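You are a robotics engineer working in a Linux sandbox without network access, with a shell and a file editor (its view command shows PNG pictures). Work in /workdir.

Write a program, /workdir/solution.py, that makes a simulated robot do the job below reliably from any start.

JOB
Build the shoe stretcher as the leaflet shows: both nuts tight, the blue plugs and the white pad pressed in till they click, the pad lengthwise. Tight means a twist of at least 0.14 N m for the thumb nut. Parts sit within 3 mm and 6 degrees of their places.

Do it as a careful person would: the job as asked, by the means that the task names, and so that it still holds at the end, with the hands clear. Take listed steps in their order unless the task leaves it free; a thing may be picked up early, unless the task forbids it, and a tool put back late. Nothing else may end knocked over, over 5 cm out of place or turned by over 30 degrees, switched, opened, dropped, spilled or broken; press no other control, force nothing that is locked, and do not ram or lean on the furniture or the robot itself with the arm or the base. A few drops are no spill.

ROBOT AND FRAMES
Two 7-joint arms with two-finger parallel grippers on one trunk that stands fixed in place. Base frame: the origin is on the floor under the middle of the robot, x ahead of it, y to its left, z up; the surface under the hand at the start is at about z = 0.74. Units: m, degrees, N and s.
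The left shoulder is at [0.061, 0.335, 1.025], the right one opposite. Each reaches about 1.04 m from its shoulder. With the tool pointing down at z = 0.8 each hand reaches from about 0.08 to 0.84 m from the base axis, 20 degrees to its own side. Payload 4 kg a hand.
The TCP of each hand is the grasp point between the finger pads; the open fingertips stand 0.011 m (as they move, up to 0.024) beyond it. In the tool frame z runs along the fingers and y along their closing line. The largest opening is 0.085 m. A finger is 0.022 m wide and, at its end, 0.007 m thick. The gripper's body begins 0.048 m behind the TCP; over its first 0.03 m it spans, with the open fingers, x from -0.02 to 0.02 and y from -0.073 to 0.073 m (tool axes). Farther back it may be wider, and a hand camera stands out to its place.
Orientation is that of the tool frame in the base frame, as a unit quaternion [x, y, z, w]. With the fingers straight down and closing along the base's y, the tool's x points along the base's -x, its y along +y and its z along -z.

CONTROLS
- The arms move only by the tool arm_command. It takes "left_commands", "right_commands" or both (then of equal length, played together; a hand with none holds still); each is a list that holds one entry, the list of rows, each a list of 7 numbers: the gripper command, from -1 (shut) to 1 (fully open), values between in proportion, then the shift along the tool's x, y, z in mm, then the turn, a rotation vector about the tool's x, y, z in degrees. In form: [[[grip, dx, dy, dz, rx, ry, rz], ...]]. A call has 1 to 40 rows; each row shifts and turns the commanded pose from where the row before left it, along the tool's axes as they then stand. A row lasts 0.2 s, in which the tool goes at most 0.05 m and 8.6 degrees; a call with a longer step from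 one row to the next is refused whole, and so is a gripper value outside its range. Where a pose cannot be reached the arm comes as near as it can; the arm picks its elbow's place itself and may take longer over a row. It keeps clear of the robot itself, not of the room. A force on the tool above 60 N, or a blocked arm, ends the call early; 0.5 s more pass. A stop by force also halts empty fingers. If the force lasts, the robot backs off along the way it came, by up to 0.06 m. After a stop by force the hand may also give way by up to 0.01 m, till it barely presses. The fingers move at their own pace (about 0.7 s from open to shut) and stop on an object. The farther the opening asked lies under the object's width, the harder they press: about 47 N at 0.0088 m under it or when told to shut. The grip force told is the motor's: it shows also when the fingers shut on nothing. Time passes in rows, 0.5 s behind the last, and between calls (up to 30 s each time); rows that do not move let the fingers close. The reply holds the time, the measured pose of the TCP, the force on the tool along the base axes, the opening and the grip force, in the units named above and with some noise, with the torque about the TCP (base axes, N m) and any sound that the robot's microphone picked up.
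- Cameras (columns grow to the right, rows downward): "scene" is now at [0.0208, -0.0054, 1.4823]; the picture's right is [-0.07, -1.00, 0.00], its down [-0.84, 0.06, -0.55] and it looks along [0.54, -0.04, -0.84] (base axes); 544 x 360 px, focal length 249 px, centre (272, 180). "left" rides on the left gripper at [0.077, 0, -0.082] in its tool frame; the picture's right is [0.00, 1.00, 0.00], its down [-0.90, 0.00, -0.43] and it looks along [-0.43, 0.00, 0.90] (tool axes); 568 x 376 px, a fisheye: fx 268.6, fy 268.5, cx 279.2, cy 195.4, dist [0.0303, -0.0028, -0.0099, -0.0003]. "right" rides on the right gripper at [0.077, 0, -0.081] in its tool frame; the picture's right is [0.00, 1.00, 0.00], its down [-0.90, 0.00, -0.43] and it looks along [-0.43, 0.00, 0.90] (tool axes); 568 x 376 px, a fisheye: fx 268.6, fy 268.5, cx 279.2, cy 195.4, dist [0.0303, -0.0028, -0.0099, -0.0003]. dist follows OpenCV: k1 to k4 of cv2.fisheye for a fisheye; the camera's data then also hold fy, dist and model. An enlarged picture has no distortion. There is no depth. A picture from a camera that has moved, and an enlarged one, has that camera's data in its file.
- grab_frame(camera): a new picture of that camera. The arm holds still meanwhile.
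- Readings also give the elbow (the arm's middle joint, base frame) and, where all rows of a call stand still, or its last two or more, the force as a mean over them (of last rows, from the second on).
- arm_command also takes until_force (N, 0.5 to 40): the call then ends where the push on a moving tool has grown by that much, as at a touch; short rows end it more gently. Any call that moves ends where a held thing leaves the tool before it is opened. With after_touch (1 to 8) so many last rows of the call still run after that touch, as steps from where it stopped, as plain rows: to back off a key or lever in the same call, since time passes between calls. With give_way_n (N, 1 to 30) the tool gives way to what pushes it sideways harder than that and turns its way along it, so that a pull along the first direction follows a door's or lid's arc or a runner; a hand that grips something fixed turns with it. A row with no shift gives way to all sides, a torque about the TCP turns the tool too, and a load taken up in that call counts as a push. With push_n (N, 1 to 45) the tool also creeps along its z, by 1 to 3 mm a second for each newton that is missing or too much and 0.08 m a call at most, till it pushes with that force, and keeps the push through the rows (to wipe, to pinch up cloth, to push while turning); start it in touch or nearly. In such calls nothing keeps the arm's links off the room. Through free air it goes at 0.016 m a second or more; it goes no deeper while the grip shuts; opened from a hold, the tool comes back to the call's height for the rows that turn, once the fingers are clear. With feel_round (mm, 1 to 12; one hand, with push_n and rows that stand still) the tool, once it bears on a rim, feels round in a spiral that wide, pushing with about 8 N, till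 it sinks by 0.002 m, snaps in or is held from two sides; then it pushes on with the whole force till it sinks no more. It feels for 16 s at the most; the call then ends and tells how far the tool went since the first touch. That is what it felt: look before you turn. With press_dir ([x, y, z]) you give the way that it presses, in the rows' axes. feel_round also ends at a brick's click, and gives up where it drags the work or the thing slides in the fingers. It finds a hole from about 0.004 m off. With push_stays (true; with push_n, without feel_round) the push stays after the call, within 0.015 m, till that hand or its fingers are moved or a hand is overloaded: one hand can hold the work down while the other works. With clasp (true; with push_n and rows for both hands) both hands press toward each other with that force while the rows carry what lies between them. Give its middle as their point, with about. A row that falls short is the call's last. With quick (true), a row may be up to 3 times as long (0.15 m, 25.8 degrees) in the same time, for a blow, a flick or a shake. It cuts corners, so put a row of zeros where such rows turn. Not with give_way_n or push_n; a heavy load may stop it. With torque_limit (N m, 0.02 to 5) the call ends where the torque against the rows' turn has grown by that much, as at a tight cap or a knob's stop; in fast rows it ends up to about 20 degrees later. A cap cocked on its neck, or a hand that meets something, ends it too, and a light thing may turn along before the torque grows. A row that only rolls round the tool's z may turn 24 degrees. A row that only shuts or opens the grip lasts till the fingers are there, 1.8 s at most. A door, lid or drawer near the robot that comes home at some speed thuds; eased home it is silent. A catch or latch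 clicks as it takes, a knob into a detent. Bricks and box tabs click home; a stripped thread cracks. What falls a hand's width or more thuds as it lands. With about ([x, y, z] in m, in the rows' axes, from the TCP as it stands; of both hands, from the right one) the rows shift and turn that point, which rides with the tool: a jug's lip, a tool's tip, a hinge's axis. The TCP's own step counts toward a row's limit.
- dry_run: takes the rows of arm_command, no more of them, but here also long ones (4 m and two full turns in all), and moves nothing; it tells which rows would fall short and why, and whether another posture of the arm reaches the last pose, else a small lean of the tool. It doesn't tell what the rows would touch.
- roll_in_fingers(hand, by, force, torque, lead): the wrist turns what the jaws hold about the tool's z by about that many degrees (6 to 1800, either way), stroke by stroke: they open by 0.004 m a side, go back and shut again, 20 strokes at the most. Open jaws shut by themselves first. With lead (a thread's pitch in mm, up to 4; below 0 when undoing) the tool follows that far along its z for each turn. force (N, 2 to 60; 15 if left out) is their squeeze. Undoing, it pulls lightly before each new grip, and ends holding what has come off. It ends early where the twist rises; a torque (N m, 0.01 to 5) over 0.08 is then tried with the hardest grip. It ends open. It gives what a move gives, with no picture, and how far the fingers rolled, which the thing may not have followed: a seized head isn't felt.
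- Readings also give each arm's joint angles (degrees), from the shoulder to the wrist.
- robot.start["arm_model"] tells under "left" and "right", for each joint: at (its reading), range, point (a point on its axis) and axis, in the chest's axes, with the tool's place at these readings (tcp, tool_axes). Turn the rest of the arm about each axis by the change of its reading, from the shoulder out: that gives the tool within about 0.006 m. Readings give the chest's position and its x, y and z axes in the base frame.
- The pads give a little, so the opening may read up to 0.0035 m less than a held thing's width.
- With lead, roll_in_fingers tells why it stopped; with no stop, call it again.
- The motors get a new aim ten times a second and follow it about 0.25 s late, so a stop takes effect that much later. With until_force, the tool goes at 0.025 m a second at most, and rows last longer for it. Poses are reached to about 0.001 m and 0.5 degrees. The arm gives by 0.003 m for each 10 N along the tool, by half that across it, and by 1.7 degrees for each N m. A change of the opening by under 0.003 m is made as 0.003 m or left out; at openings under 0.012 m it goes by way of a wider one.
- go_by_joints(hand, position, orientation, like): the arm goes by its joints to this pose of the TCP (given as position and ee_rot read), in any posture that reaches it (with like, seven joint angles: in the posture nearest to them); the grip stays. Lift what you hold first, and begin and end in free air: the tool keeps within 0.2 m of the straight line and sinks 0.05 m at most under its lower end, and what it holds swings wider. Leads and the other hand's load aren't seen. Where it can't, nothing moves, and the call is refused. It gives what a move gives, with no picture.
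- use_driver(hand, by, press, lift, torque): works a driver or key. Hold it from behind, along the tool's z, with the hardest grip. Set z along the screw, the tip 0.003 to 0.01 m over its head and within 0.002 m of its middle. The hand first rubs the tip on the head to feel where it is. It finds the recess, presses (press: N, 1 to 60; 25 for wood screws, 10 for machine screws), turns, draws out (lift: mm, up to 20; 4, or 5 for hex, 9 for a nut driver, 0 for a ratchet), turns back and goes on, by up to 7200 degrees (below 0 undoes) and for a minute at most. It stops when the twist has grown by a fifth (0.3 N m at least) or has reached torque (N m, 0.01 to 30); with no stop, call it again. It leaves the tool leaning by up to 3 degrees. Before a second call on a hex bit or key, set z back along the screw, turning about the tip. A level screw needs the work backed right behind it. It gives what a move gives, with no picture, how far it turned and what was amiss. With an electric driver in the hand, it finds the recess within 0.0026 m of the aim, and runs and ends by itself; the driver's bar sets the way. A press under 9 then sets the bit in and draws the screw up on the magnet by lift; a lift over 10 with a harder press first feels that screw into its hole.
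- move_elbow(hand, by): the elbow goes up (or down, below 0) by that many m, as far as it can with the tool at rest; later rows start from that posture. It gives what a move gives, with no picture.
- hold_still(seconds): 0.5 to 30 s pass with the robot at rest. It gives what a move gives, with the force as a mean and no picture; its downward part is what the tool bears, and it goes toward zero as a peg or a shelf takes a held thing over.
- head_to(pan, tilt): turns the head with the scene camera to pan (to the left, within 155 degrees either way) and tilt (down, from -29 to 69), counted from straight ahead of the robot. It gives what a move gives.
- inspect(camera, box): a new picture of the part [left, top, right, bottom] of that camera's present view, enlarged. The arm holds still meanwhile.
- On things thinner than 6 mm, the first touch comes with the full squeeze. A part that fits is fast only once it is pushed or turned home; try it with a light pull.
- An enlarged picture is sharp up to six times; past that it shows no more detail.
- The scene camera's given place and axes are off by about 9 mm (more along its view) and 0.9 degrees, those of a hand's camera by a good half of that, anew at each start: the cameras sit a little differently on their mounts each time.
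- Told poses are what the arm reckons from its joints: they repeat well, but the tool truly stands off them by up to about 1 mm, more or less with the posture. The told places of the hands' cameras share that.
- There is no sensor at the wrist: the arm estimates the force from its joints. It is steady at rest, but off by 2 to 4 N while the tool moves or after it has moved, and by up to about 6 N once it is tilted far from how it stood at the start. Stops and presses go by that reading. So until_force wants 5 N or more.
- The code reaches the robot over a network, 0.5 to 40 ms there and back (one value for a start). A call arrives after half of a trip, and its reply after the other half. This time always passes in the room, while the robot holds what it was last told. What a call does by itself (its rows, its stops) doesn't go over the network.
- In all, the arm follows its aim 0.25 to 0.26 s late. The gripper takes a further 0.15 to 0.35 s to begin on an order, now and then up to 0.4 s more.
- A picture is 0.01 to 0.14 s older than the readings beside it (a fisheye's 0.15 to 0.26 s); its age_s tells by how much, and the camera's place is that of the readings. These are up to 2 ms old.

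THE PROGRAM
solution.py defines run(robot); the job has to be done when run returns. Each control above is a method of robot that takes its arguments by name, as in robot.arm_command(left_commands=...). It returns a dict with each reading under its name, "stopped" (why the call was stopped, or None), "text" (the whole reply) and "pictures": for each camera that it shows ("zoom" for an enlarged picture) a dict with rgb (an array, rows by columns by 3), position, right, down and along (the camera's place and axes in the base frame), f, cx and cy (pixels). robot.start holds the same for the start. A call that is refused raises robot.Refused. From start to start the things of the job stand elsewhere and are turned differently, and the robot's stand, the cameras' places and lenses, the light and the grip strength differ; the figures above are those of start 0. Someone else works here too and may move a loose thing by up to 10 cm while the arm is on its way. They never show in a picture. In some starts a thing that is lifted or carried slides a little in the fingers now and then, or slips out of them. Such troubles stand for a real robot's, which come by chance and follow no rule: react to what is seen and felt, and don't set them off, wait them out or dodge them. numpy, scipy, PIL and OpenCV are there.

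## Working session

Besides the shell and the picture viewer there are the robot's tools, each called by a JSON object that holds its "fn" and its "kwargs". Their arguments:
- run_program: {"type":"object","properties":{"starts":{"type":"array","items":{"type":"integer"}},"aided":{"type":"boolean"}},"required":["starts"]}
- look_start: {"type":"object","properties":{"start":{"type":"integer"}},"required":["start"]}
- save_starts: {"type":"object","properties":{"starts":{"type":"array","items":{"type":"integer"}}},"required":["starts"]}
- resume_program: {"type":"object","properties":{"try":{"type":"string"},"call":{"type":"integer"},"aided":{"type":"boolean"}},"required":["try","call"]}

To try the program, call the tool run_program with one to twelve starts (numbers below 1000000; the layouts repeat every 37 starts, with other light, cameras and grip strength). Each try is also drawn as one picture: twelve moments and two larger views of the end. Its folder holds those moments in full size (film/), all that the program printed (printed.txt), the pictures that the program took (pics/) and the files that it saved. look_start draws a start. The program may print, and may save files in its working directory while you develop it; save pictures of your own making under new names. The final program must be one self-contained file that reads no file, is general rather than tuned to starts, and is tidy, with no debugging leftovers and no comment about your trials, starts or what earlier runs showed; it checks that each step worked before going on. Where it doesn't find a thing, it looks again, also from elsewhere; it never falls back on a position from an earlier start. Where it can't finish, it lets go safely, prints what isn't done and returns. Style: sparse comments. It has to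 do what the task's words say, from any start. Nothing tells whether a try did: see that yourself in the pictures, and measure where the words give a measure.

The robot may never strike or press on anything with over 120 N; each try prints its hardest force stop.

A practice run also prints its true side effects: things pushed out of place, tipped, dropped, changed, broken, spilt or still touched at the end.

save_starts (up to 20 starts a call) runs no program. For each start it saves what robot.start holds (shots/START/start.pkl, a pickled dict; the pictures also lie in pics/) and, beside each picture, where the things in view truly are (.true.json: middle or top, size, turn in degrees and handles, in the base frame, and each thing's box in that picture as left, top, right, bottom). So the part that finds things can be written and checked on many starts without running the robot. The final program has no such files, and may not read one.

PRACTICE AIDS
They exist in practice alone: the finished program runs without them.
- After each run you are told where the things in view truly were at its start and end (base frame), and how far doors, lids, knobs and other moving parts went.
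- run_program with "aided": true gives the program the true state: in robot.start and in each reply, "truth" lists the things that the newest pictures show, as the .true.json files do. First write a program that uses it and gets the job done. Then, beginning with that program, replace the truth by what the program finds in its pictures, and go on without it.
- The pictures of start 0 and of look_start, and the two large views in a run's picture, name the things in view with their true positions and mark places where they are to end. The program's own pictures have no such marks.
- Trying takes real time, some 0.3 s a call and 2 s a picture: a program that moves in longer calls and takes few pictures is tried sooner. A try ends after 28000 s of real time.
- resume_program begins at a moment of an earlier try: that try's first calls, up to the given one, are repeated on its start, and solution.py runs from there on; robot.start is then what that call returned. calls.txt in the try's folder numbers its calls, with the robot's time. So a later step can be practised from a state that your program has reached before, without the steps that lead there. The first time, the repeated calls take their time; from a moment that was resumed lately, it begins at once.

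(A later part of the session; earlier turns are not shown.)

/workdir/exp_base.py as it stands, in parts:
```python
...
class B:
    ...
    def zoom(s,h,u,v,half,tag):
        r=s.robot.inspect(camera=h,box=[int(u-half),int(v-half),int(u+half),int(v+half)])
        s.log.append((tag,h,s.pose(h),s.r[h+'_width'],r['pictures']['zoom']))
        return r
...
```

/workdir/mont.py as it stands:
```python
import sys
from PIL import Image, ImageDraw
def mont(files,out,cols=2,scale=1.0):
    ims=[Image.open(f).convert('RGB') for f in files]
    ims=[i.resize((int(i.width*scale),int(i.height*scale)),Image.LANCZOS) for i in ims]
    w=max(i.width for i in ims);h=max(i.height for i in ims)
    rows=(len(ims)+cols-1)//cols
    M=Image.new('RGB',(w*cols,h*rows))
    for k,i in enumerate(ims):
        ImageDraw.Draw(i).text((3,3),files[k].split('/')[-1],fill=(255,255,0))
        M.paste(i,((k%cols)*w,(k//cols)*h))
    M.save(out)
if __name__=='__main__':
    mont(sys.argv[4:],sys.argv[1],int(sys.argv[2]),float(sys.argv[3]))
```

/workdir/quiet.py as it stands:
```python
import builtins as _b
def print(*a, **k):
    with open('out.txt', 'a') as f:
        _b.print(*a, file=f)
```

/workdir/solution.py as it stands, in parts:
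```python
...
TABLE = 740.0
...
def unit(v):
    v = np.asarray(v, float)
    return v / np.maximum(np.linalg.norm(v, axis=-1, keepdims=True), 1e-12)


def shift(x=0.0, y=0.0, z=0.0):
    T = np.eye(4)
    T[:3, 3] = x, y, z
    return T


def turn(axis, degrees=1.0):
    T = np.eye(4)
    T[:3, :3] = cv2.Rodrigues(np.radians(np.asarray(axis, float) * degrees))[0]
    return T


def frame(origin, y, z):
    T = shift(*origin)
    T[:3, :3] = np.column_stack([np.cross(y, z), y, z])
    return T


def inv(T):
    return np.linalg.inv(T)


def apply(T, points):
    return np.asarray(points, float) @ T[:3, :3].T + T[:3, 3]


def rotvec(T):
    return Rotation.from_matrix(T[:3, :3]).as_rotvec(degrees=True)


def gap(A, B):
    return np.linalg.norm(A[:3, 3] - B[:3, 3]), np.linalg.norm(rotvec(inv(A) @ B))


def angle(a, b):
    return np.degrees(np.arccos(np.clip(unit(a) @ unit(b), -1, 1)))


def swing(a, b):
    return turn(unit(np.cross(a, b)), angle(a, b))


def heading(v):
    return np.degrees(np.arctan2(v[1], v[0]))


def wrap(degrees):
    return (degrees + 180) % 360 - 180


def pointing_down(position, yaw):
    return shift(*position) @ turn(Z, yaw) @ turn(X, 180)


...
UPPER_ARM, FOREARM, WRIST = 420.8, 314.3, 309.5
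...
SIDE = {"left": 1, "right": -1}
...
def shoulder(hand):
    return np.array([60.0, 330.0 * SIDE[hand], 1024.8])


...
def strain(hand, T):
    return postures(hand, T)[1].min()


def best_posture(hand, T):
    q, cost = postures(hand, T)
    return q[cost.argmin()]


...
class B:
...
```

```bash
cd /workdir
cat > src/c_vision.py <<'EOF'
# ---------------------------------------------------------------- pictures

CAMERA_AXES = frame([0, 0, 0], unit([-0.9028, 0, -0.43]), unit([-0.43, 0, 0.9028]))

# Weights on log RGB; each tone falls from the inside of an edge to its outside.
TONES = {"dark": (-0.33, -0.34, -0.33), "warm": (1.0, 0.0, -1.0), "blue": (-1.0, -0.4, 1.4), "red": (1.0, -1.0, 0.0),
         "pale": (1.6, 0.0, -1.2)}


class View:
    def __init__(self, picture, camera, tool, width):
        self.rgb = np.asarray(picture["rgb"])
        self.f, self.centre = picture["f"], np.array([picture["cx"], picture["cy"]]) - 0.5
        self.camera, self.tool, self.width = camera, tool, width
        self.log = np.log(self.rgb.astype(np.float32) + 12)
        self.cache = {}

    @property
    def eye(self):
        return self.camera[:3, 3]

    def project(self, points):
        c = (points - self.eye) @ self.camera[:3, :3]
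        return c[..., :2] / np.maximum(c[..., 2:], 1.0) * self.f + self.centre

    def on_plane(self, pixels, z):
        ray = (np.asarray(pixels, float) - self.centre) / self.f @ self.camera[:3, :2].T + self.camera[:3, 2]
        return self.eye + ray * (z - self.eye[2]) / np.minimum(ray[..., 2:], -1e-3)

    def scale(self, point):
        return self.f / max((point - self.eye) @ self.camera[:3, 2], 20.0)

    def holds(self, pixels, margin=3):
        return ((pixels > margin) & (pixels < np.array(self.rgb.shape[1::-1]) - 1 - margin)).all(-1)

    def tone(self, name, blur):
        key = name, round(blur * 2) / 2
        if key not in self.cache:
            self.cache[key] = cv2.GaussianBlur(self.log @ np.float32(TONES[name]), (0, 0), max(key[1], 0.8))
        return self.cache[key]

    def fall(self, name, pixels, normals, blur):
        """How far the tone drops across each pixel along its normal."""
        step = normals * max(1.3 * blur, 1.5)
        flat = [(pixels + s).reshape(-1, pixels.shape[-2], 2).astype(np.float32) for s in (-step, step)]
        inner, outer = (cv2.remap(self.tone(name, blur), f, None, cv2.INTER_LINEAR, borderMode=cv2.BORDER_REPLICATE)
                        for f in flat)
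        return (inner - outer).reshape(pixels.shape[:-1])


def in_picture(view, T, edges):
    """Pixels and outward normals of edge samples (rows of point, tangent, outward) under pose T."""
    points = apply(T, edges[:, 0])
    pixels = view.project(points)
    normals = unit(view.project(points + 0.1 * edges[:, 1] @ T[:3, :3].T) - pixels)[:, ::-1] * [1, -1]
    outward = view.project(points + 0.1 * edges[:, 2] @ T[:3, :3].T) - pixels
    return points, pixels, normals * np.sign((normals * outward).sum(1))[:, None]


def sweep(outline, views, T, offsets, blur_mm):
    """Score the outline at pose T moved by each offset."""
    total, count = np.zeros(len(offsets)), 0
    for view in views:
        for tone, edges in outline(view, T):
            if len(edges):
                points, _, normals = in_picture(view, T, edges)
                pixels = view.project(points + offsets[:, None])
                fall = view.fall(tone, pixels, normals, blur_mm * view.scale(points.mean(0)))
                total += (np.tanh(fall / 0.35) * view.holds(pixels)).sum(1)
                count += len(edges)
    return total / max(count, 1)


def nudged(T, step, pivot):
    return shift(*(pivot + step[:3])) @ turn(step[3:]) @ shift(*-pivot) @ T


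def edge_errors(outline, views, T, pivot, reach):
    """For each visible edge sample: its distance to the edge in the picture, its contrast and its Jacobian."""
    rows = [np.zeros((0, 9))]
    for view in views:
        for tone, edges in outline(view, T):
            points, pixels, normals = in_picture(view, T, edges)
            keep = view.holds(pixels)
            if not keep.any():
                continue
            points, pixels, normals = points[keep], pixels[keep], normals[keep]
            scale = view.scale(points.mean(0))
            span = max(reach * scale, 2.5)
            steps = np.linspace(-span, span, 61)
            fall = view.fall(tone, pixels[:, None] + normals[:, None] * steps[:, None], normals[:, None], max(1.0, span / 20))
            best = (fall * (1 - 0.4 * (steps / span) ** 2)).argmax(1)
            contrast = fall[np.arange(len(best)), best] * (best % 60 > 0)
            moves = np.concatenate([np.broadcast_to(np.eye(3), (len(points), 3, 3)),
                                    np.radians(np.cross(np.eye(3), (points - pivot)[:, None]))], 1)
            slope = ((view.project(points[:, None] + 0.01 * moves) - pixels[:, None]) * normals[:, None]).sum(2) * 100
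            rows.append(np.column_stack([steps[best] / scale, contrast, np.full(len(best), scale), slope / scale]))
    rows = np.concatenate(rows)
    return rows[:, 0], rows[:, 1], rows[:, 2], rows[:, 3:]


def refine(outline, views, T, slack, reaches=(4, 2, 1, 0.7), pivot=None):
    """Pull an outline onto the pictures' edges. Returns the pose and the share of the outline that is confirmed."""
    start, total = T, np.zeros(6)
    pivot = T[:3, 3] if pivot is None else pivot
    stiffness = np.diag(1 / np.square(slack, dtype=float))
    share = 0.0
    for reach in reaches:
        error, contrast, scale, slope = edge_errors(outline, views, T, pivot + total[:3], reach)
        if len(error) < 10:
            return T, 0.0
        trust = np.clip(contrast / 0.2, 0, 1) ** 2 * min(1.0, 40 / len(error)) / 0.15 ** 2
        step = np.zeros(6)
        for width in np.geomspace(reach, reach / 5, 6):
            weight = trust / (1 + ((error - slope @ step) / np.maximum(width, 0.6 / scale)) ** 2) ** 2
            step = np.linalg.solve(slope.T * weight @ slope + stiffness, slope.T @ (weight * error) - stiffness @ total)
        total += step
        T = nudged(start, total, pivot)
        share = np.mean((np.abs(error - slope @ step) < np.maximum(0.5, 1.3 / scale)) & (contrast > 0.06))
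    return T, share


def grid(*axes):
    return np.array(list(itertools.product(*axes)), float)


def line_edge(a, b, outward, count):
    a, b = np.array(a, float), np.array(b, float)
    return np.array([[a + (b - a) * t, unit(b - a), outward] for t in np.linspace(0, 1, count)])


# ---------------------------------------------------------------- the gripper

OPEN = 85.2

# Edges of a fingertip: x across, y outward from the pad's face, z from the tip.
FINGER_EDGES = np.concatenate([line_edge(*edge, 12) for edge in (
    ((-6, 0.19, 0.34), (6, 0.19, 0.34), (0, -1, 1)),
    ((-10.93, 0.19, -6), (-10.93, 0.19, -35), (-1, -1, 0)),
    ((10.09, 1.5, -1.65), (10.09, 6, -1.65), (1, 0, 1)),
    ((11.13, 6.79, -5), (11.13, 6.79, -10), (1, 1, 0)),
    ((11.13, 6.79, -14), (11.13, 6.79, -35), (-1, -1, 0)),
    ((-11.18, 0.5, -37.1), (-11.18, 2.8, -37.1), (-1, 0, -1)),
    ((10.92, 2, -37.1), (10.92, 6, -37.1), (0, 0, 1)),
    ((7.16, 13.76, -25), (7.16, 13.76, -34), (1, 1, 0)))])


def fingertip(width):
    """How far the fingertips stand beyond the TCP at this opening."""
    return np.sqrt(57.49 ** 2 - (width / 2 - 5.7) ** 2) - 33.0


def finger_outline(view, T):
    edges = FINGER_EDGES.copy()
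    edges[:, 0] += [0, view.width / 2, fingertip(view.width)]
    return [("dark", np.concatenate([edges, edges * [1, -1, 1]]))]


def gripper_boxes(width):
    """The hand as boxes in the tool frame, each a low and a high corner; the two pads come first."""
    y, z = width / 2, fingertip(width)
    fingers = [((-11, y, z - 37), (11, y + 7, z)),
               ((-7.5, y + 7, z - 40), (7.5, y + 14, z - 12)),
               ((-17, y + 1, z - 58), (17, y + 20, z - 42)),
               ((-12, y + 14, z - 66), (12, y + 36, z - 46)),
               ((-20, min(y, 22), -95), (20, max(y + 32, 60), z - 58))]
    boxes = [box for low, high in fingers
             for box in ((low, high), ((low[0], -high[1], low[2]), (high[0], -low[1], high[2])))]
    return np.array(boxes + [((-38, -44, -150), (38, 44, -64)), ((30, -22, -125), (102, 22, -66)),
                             ((-47, -47, -330), (47, 47, -140)), ((0, -48, -180), (80, 48, -135))], float)


EOF
cat > src/f_hand.py <<'EOF'
# ---------------------------------------------------------------- moving a hand

def lean_and_yaw(hand, T, roll):
    """Split an orientation into a lean from straight down and a yaw, unwound to suit wrist roll angle `roll`."""
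    lean = swing(-Z, T[:3, 2])
    yaw = heading((inv(lean) @ T)[:3, 0])
    expected = heading(T[:3, 3] - WRIST * T[:3, 2] - shoulder(hand)) - SIDE[hand] * roll
    return rotvec(lean), expected + wrap(yaw - expected)


def between(A, B, step_mm, step_deg):
    far, turned = gap(A, B)
    count = int(max(far / step_mm, turned / step_deg)) + 1
    spin = rotvec(inv(A) @ B)
    return [shift(*(B[:3, 3] - A[:3, 3]) * t) @ A @ turn(spin, t) for t in np.arange(1, count + 1) / count]


class Hand:
    def __init__(self, robot, name):
        self.robot, self.name, self.reply = robot, name, robot.start
        self.opening = OPEN
        self.error = np.eye(4)
        camera = self.told_camera(robot.start["pictures"][name])
        tool = camera @ inv(CAMERA_AXES)
        tool[:3, 3] = self.reading("position") * 1000
        self.told_mount = self.mount = inv(tool) @ camera

    @staticmethod
    def told_camera(picture):
        along = unit(picture["along"])
        return frame(np.array(picture["position"]) * 1000, unit(np.cross(along, picture["right"])), along)

    def reading(self, what):
        return np.array(self.reply[f"{self.name}_{what}"], float)

    @property
    def pose(self):
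        T = shift(*self.reading("position") * 1000)
        T[:3, :3] = Rotation.from_quat(self.reading("ee_rot")).as_matrix()
        return T @ self.error

    @property
    def width(self):
        return float(self.reading("width")) * 1000

    def rows(self, poses):
        grip = float(np.clip(self.opening / 42.5 - 1, -1, 1))
        told = [T @ inv(self.error) for T in [self.pose, *poses]]
        steps = [inv(A) @ B for A, B in zip(told, told[1:])]
        return [[grip, *map(float, S[:3, 3]), *map(float, rotvec(S))] for S in steps]

    def follow(self, poses, settle=0, **options):
        """Play the poses as rows; returns why the arm stopped, or None."""
        rows = self.rows([*poses, *[poses[-1] if poses else self.pose] * settle])
        for first in range(0, len(rows), 40):
            self.reply = self.robot.arm_command(**{f"{self.name}_commands": [rows[first:first + 40]]}, **options)
            if self.reply["stopped"]:
                break
        return self.reply["stopped"]

    def move(self, goal, step=40.0, settle=0, **options):
        return self.follow(between(self.pose, goal, step, 8.0), settle, **options)

    def set_opening(self, opening, settle=1):
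        self.opening = opening
        self.follow([], settle)

    def arc(self, start, goal, step=40.0):
        """Poses from start to goal that turn the way the wrist joint allows."""
        lean0, yaw0 = lean_and_yaw(self.name, start, self.reading("joint angles")[6])
        lean1, yaw1 = lean_and_yaw(self.name, goal, best_posture(self.name, goal)[6])
        count = int(max(gap(start, goal)[0] / step, (np.linalg.norm(lean1 - lean0) + abs(yaw1 - yaw0)) / 8)) + 1
        return [shift(*(start[:3, 3] * (1 - t) + goal[:3, 3] * t)) @ turn(lean0 * (1 - t) + lean1 * t)
                @ pointing_down([0, 0, 0], yaw0 * (1 - t) + yaw1 * t) for t in np.arange(1, count + 1) / count]

    def shoot(self, target, radius):
        """An enlarged picture of the ball of this radius around target."""
        lens = self.robot.start["pictures"][self.name]
        c = apply(inv(self.pose @ self.mount), target)
        centre = np.array([lens["cx"], lens["cy"]]) + lens["f"] * np.radians(angle(c, Z)) * unit(c[:2])
        half = max(lens["f"] * np.arctan(radius / np.linalg.norm(c)), 30)
        size = np.array(lens["rgb"].shape[1::-1])
        centre = np.clip(centre, np.minimum(half, size / 2), np.maximum(size - half, size / 2))
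        box = [int(v) for v in (*np.maximum(centre - half, 0), *np.minimum(centre + half, size))]
        picture = self.robot.inspect(camera=self.name, box=box)["pictures"]["zoom"]
        tool = self.told_camera(picture) @ inv(self.told_mount) @ self.error
        return View(picture, tool @ self.mount, tool, OPEN if self.width > 84 else self.width)

    def find_mount(self):
        """Measure where the camera truly sits from how it sees the fingers."""
        self.set_opening(OPEN, 2)
        views = [self.shoot(apply(self.pose, [0, y, -6]), 27) for y in (-46, 46)]
        self.set_opening(30, 3)
        views.append(self.shoot(apply(self.pose, [0, 0, 4]), 36))
        self.set_opening(OPEN)
        for view in views:
            view.camera = self.mount
        offsets = grid(range(-14, 15, 2), range(-14, 15, 2), range(-27, 28, 3)) @ self.mount[:3, :3].T
        ranked = offsets[np.argsort(-sweep(finger_outline, views, np.eye(4), offsets, 0.8))[:6]]
        T, share = max((refine(finger_outline, views, shift(*offset), (9, 9, 9, 2, 2, 2), (2, 1, 0.6, 0.3, 0.3))
                        for offset in ranked), key=lambda fit: fit[1])
        if share > 0.7:
            self.mount = inv(T) @ self.mount
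        return share > 0.7


EOF
cat > dev/rec.py <<'EOF'

import pickle as _pk, builtins as _b
np.set_printoptions(precision=2, suppress=True, linewidth=200)
def dbg(*a):
    with open('out.txt', 'a') as f:
        _b.print(*a, file=f)
_N = [0]
_shoot = Hand.shoot
def _rec_shoot(self, target, radius):
    v = _shoot(self, target, radius)
    _N[0] += 1; v.n = _N[0]
    with open('views.pkl', 'ab') as f:
        _pk.dump(dict(n=v.n, hand=self.name, f=v.f, cx=v.centre[0] + .5, cy=v.centre[1] + .5, camera=v.camera, tool=v.tool, width=v.width, target=np.array(target), radius=radius, mount=self.mount, error=self.error, q=self.reading('joint angles')), f)
    return v
Hand.shoot = _rec_shoot
EOF
cat > dev/e1.py <<'EOF'

def cam_pose(h,target,dist,yaw,obl=0,side=0):
    C=pointing_down(target,yaw)@turn(Y,25.47+obl)@CAMERA_AXES@turn(Y,side)@shift(0,0,-dist)
    return C@inv(h.mount)
def go(h,T,safe=900):
    if not np.isfinite(strain(h.name,T)): dbg('skip'); return False
    A=h.pose; z=max(safe,min(A[2,3],T[2,3]))
    A2=shift(0,0,max(0,z-A[2,3]))@A; T2=shift(0,0,max(0,z-T[2,3]))@T
    s=h.follow(between(A,A2,40,8)+h.arc(A2,T2)+between(T2,T,40,8),3)
    dbg(h.name,np.round(gap(h.pose,T),1),s,h.reading('joint angles'))
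    return True
def survey(L,R):
    for h in (L,R):
        go(h,cam_pose(h,[450,450*SIDE[h.name],TABLE],450,0),1060)
    for h in (L,R):
        s=SIDE[h.name]
        go(h,cam_pose(h,[730,450*s,TABLE],450,0))
        dbg(h.find_mount(),h.mount[:3,3])
        for x,y in ((730,450),(730,150),(450,150),(450,450)):
            p=[x,y*s,TABLE]; go(h,cam_pose(h,p,450,0)); h.shoot(p,292)
EOF
cat src/{a_base,b_kin,c_vision,f_hand}.py dev/rec.py dev/e1.py > solution.py; cat >> solution.py <<'EOF'
def run(robot):
    L,R=Hand(robot,'left'),Hand(robot,'right')
    survey(L,R)
    def views(h,p,rad,l):
        for dist,yaw,obl in l:
            if go(h,cam_pose(h,p,dist,yaw,obl)): dbg(h.shoot(p,rad).n,p,yaw,obl)
    bar=np.array([427,10,750.]); ax=turn(Z,-33)[:3,0]
    views(L,bar+ax*98,55,[(230,-33,0),(230,57,0),(230,-123,0),(230,147,-55),(230,57,-55),(230,-123,-30)])
    views(L,bar-ax*95,55,[(230,-33,0),(230,57,0),(230,100,-55),(230,57,-55)])
    views(L,[616,125,760],60,[(230,0,0),(230,178,-60)])
    views(L,[822,349,763],45,[(230,0,0),(230,178,-60),(230,178,-80),(230,110,-50),(230,-110,-50)])
    views(L,[769,158,745],42,[(200,0,0)])
    views(L,[690,240,745],42,[(200,0,0),(230,178,-60)])
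    views(L,[404,370,745],55,[(200,0,0),(200,90,-60)])
    go(L,cam_pose(L,[450,450,TABLE],450,0))
    views(R,[616,-125,760],60,[(230,0,0),(230,-150,-60)])
    views(R,[499,-352,757],88,[(330,-3,0),(260,177,-80),(260,-93,-70),(260,87,-60),(260,-3,-45)])
    views(R,[761,-145,752],25,[(200,0,0),(220,-160,-75)])
    views(R,[572,-223,748],20,[(180,-42,0),(200,-132,-70)])
    views(R,[620,-480,750],120,[(300,0,0),(260,178,-70)])
EOF
```

```text
(no output)
```

{"fn": "run_program", "kwargs": {"starts": [0]}}

```text
start 0: the program ran to its end; ended at 233 s after 92 calls; force stops 0; side effects: none; picture: runs/008_start0/film.png
truly, at the start (base frame, m): stretcher bar middle [0.427, 0.01, 0.771], turned -33.0 degrees; stretcher spindle middle [0.616, 0.0, 0.76], turned -90.0 degrees; left toe half middle [0.661, -0.275, 0.757], turned -86.0 degrees; right toe half middle [0.499, -0.352, 0.757], turned -93.0 degrees; heel block middle [0.822, 0.349, 0.763], turned 174.0 degrees; link plate middle [0.769, 0.158, 0.742], turned 4.0 degrees; spacer ring middle [0.72, 0.289, 0.744], turned -63.0 degrees; spacer ring middle [0.406, 0.332, 0.744], turned -111.0 degrees; thumb nut middle [0.402, 0.406, 0.746], turned 115.0 degrees; thumb nut middle [0.56, 0.142, 0.746], turned 176.0 degrees; pressure plug middle [0.777, -0.454, 0.748], turned -48.0 degrees; pressure plug middle [0.572, -0.223, 0.748], turned -42.0 degrees; pressure plug middle [0.565, -0.364, 0.748], turned -120.0 degrees; instep pad middle [0.761, -0.145, 0.752], turned -87.0 degrees
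truly, at the end (base frame, m): stretcher bar middle [0.427, 0.01, 0.771], turned -33.0 degrees; stretcher spindle middle [0.616, 0.0, 0.76], turned -90.0 degrees; left toe half middle [0.661, -0.275, 0.757], turned -86.0 degrees; right toe half middle [0.499, -0.352, 0.757], turned -93.0 degrees; heel block middle [0.822, 0.349, 0.763], turned 174.0 degrees; link plate middle [0.769, 0.158, 0.742], turned 4.0 degrees; spacer ring middle [0.72, 0.289, 0.744], turned -63.0 degrees; spacer ring middle [0.406, 0.332, 0.744], turned -111.0 degrees; thumb nut middle [0.402, 0.406, 0.746], turned 115.0 degrees; thumb nut middle [0.56, 0.142, 0.746], turned 176.0 degrees; pressure plug middle [0.777, -0.454, 0.748], turned -48.0 degrees; pressure plug middle [0.572, -0.223, 0.748], turned -42.0 degrees; pressure plug middle [0.565, -0.364, 0.748], turned -120.0 degrees; instep pad middle [0.761, -0.145, 0.752], turned -87.0 degrees
```

```bash
cd /workdir; d=$(ls -d runs/* | tail -1); grep -v '^\(left\|right\) \[[01]\.' $d/out.txt | tr '\n' ';'; f=($d/pics/*zoom.png); python3 mont.py v/a.png 4 0.7 ${f[@]:3:4} ${f[@]:10:4}
```

```text
True [ 73.03   5.51 -74.58];True [ 75.5    0.48 -87.13];15 [509.19 -43.37 750.  ] -33 0;16 [509.19 -43.37 750.  ] 57 0;17 [509.19 -43.37 750.  ] -123 0;18 [509.19 -43.37 750.  ] 147 -55;19 [509.19 -43.37 750.  ] 57 -55;20 [509.19 -43.37 750.  ] -123 -30;skip;21 [347.33  61.74 750.  ] 57 0;skip;22 [347.33  61.74 750.  ] 57 -55;23 [616, 125, 760] 0 0;24 [616, 125, 760] 178 -60;25 [822, 349, 763] 0 0;26 [822, 349, 763] 178 -60;27 [822, 349, 763] 178 -80;skip;skip;28 [769, 158, 745] 0 0;29 [690, 240, 745] 0 0;30 [690, 240, 745] 178 -60;skip;31 [404, 370, 745] 90 -60;32 [616, -125, 760] 0 0;33 [616, -125, 760] -150 -60;34 [499, -352, 757] -3 0;skip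;35 [499, -352, 757] -93 -70;36 [499, -352, 757] 87 -60;37 [499, -352, 757] -3 -45;38 [761, -145, 752] 0 0;39 [761, -145, 752] -160 -75;40 [572, -223, 748] -42 0;41 [572, -223, 748] -132 -70;42 [620, -480, 750] 0 0;skip;
```

View /workdir/v/a.png

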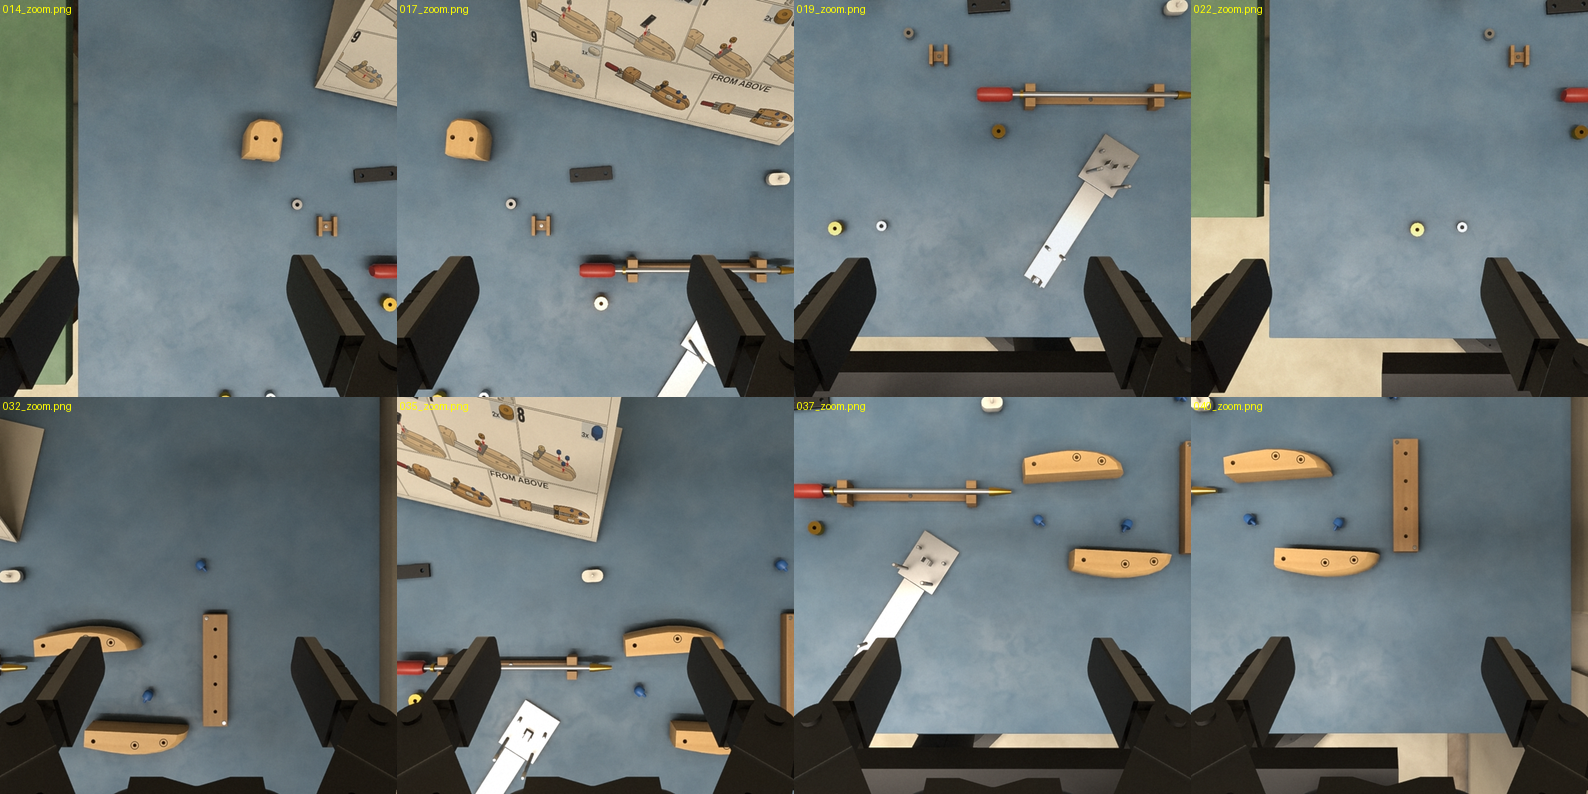

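```bash
cd /workdir; cat > dev/tools.py <<'EOF'
import glob,pickle,os,sys
for _f in sorted(glob.glob('/workdir/src/*.py')): exec(compile(open(_f).read(),_f,'exec'))
np.set_printoptions(precision=2,suppress=True,linewidth=200)
class Views(dict):
    def __init__(s,d):
        s.files=sorted(glob.glob(d+'/pics/*zoom.png'),key=lambda f:int(os.path.basename(f).split('_')[0])); s.meta={}
        with open(d+'/views.pkl','rb') as f:
            while True:
                try: m=pickle.load(f)
                except EOFError: break
                s.meta[m['n']]=m
        s.files=s.files[-len(s.meta):]
    def __missing__(s,n):
        m=s.meta[n]; v=View(dict(m,rgb=cv2.imread(s.files[n-1])[...,::-1].copy()),m['camera'],m['tool'],m['width']); v.m=m; v.n=n
        return v
def rect(v,T,ax,lim,at,k=6,g=10):
    (a0,a1),(b0,b1)=lim
    A,B=np.meshgrid(np.arange(a0,a1,1/k),np.arange(b1,b0,-1/k))
    P=np.zeros(A.shape+(3,)); i,j='xyz'.index(ax[0]),'xyz'.index(ax[1]); P[...,i]=A;P[...,j]=B;P[...,3-i-j]=at
    u=v.project(apply(T,P)).astype(np.float32); im=cv2.remap(v.rgb,u,None,cv2.INTER_CUBIC); o=im.copy()
    for a in range(int(np.ceil(a0/g))*g,int(a1),g): cv2.line(o,(int(round((a-a0)*k)),0),(int(round((a-a0)*k)),9999),(0,255,0),1)
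    for b in range(int(np.ceil(b0/g))*g,int(b1),g): cv2.line(o,(0,int(round((b1-b)*k))),(9999,int(round((b1-b)*k))),(0,255,0),1)
    im=cv2.addWeighted(im,0.7,o,0.3,0)
    for a in range(int(np.ceil(a0/g))*g,int(a1),g): cv2.putText(im,str(a),(int((a-a0)*k)+1,10),0,0.35,(255,255,0))
    for b in range(int(np.ceil(b0/g))*g,int(b1),g): cv2.putText(im,str(b),(0,int((b1-b)*k)-1),0,0.35,(255,255,0))
    cv2.putText(im,f'{v.n} {ax} {at}',(25,im.shape[0]-5),0,0.45,(255,255,255))
    return im
def sheet(ims,out='/workdir/v/a.png',W=1700):
    x=y=h=0;pos=[]
    for i in ims:
        if x+i.shape[1]>W and x: x=0;y+=h;h=0
        pos.append((x,y)); x+=i.shape[1]+3; h=max(h,i.shape[0]+3)
    M=np.zeros((y+h,max(p[0]+i.shape[1] for p,i in zip(pos,ims)),3),np.uint8)
    for (x,y),i in zip(pos,ims): M[y:y+i.shape[0],x:x+i.shape[1]]=i
    cv2.imwrite(out,M[...,::-1])
def at(x,y,yaw,z=TABLE): return shift(x,y,z)@turn(Z,yaw)
EOF
cat > /tmp/g.py <<'EOF'
exec(open('dev/tools.py').read())
V=Views('runs/008_start0'); B=at(427,10,-33)
sheet([rect(V[15],B,'xy',((55,142),(-42,42)),5),rect(V[21],B,'xy',((-142,-65),(-25,25)),4,7),rect(V[19],B,'xz',((60,125),(-5,70)),-24,7),
 rect(V[18],B,'yz',((-40,40),(-5,70)),72,7),rect(V[22],B,'xz',((-142,-65),(-5,45)),-13,7),rect(V[18],B,'yz',((-30,30),(-5,45)),93,9)])
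EOF
python3 /tmp/g.py
```

```text
(no output)
```

View /workdir/v/a.png

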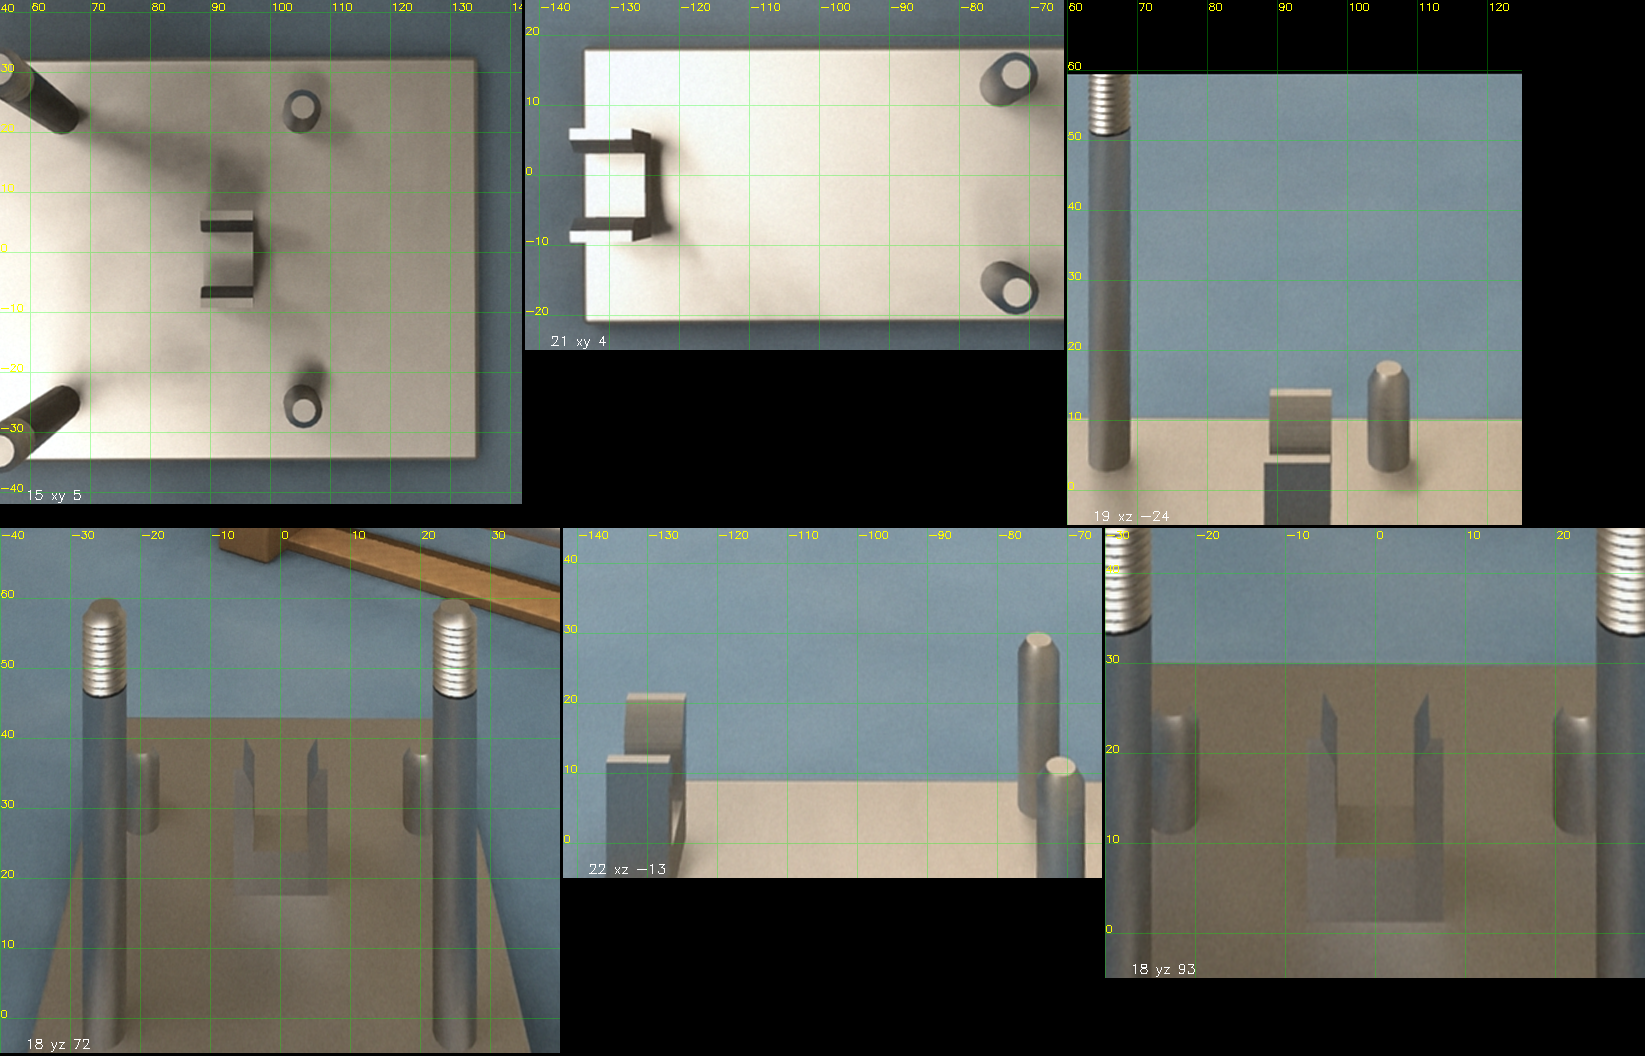

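```bash
cd /workdir; cat > /tmp/g.py <<'EOF'
exec(open('dev/tools.py').read())
V=Views('runs/008_start0'); res=pickle.load(open('dev/ba.pkl','rb')); Mt,P=res['runs/006_start0/log.pkl']
def R(n):
    v=V[n]; v.camera=v.tool@Mt; return v
T=at(499,-352,-93)
sheet([rect(R(34),T,'xy',((-85,85),(-25,25)),34,5),rect(R(34),T,'xy',((-85,85),(-25,25)),14,5),rect(R(37),T,'xz',((-85,85),(-8,42)),19.5,5),
rect(R(35),T,'yz',((-28,28),(-8,42)),78,5),rect(R(36),T,'yz',((-28,28),(-8,42)),-80,7),
rect(R(38),at(761,-145,-87),'xy',((-20,20),(-14,14)),14,9,5),rect(R(39),at(761,-145,-70),'xz',((-22,22),(-5,28)),0,9,5),
rect(R(40),at(572,-223,0),'xy',((-16,16),(-16,16)),8,10,5),rect(R(41),at(572,-223,-42),'xz',((-16,16),(-5,22)),0,10,5),
rect(R(32),at(616,0,-90),'xy',((100,180),(-22,22)),20,6),rect(R(33),at(616,0,-90),'xz',((100,180),(-8,36)),-18,6),rect(R(42),at(620,-480,0),'xy',((-110,90),(-30,30)),14,3)])
H=at(822,349,174)
sheet([rect(V[25],H,'xy',((-35,35),(-35,35)),46),rect(V[25],H,'xy',((-35,35),(-35,35)),22),rect(V[27],H,'yz',((-35,35),(-8,55)),29),rect(V[27],H,'yz',((-35,35),(-8,55)),0),
rect(V[23],at(616,0,-90),'xy',((-182,-75),(-22,22)),20),rect(V[24],at(616,0,-90),'xz',((-182,-75),(-8,36)),0),rect(V[28],at(769,158,94),'xy',((-38,38),(-15,15)),5,5),
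rect(V[29],at(690,240,0),'xy',((-25,25),(-25,25)),10),rect(V[30],at(690,240,0),'yz',((-25,25),(-5,25)),-15),rect(V[31],at(406,332,0),'xy',((-12,12),(-22,12)),8,9,5),rect(V[31],at(402,406,0),'xy',((-15,15),(-22,15)),12,8,5)],'v/b.png')
EOF
python3 /tmp/g.py
```

```text
(no output)
```

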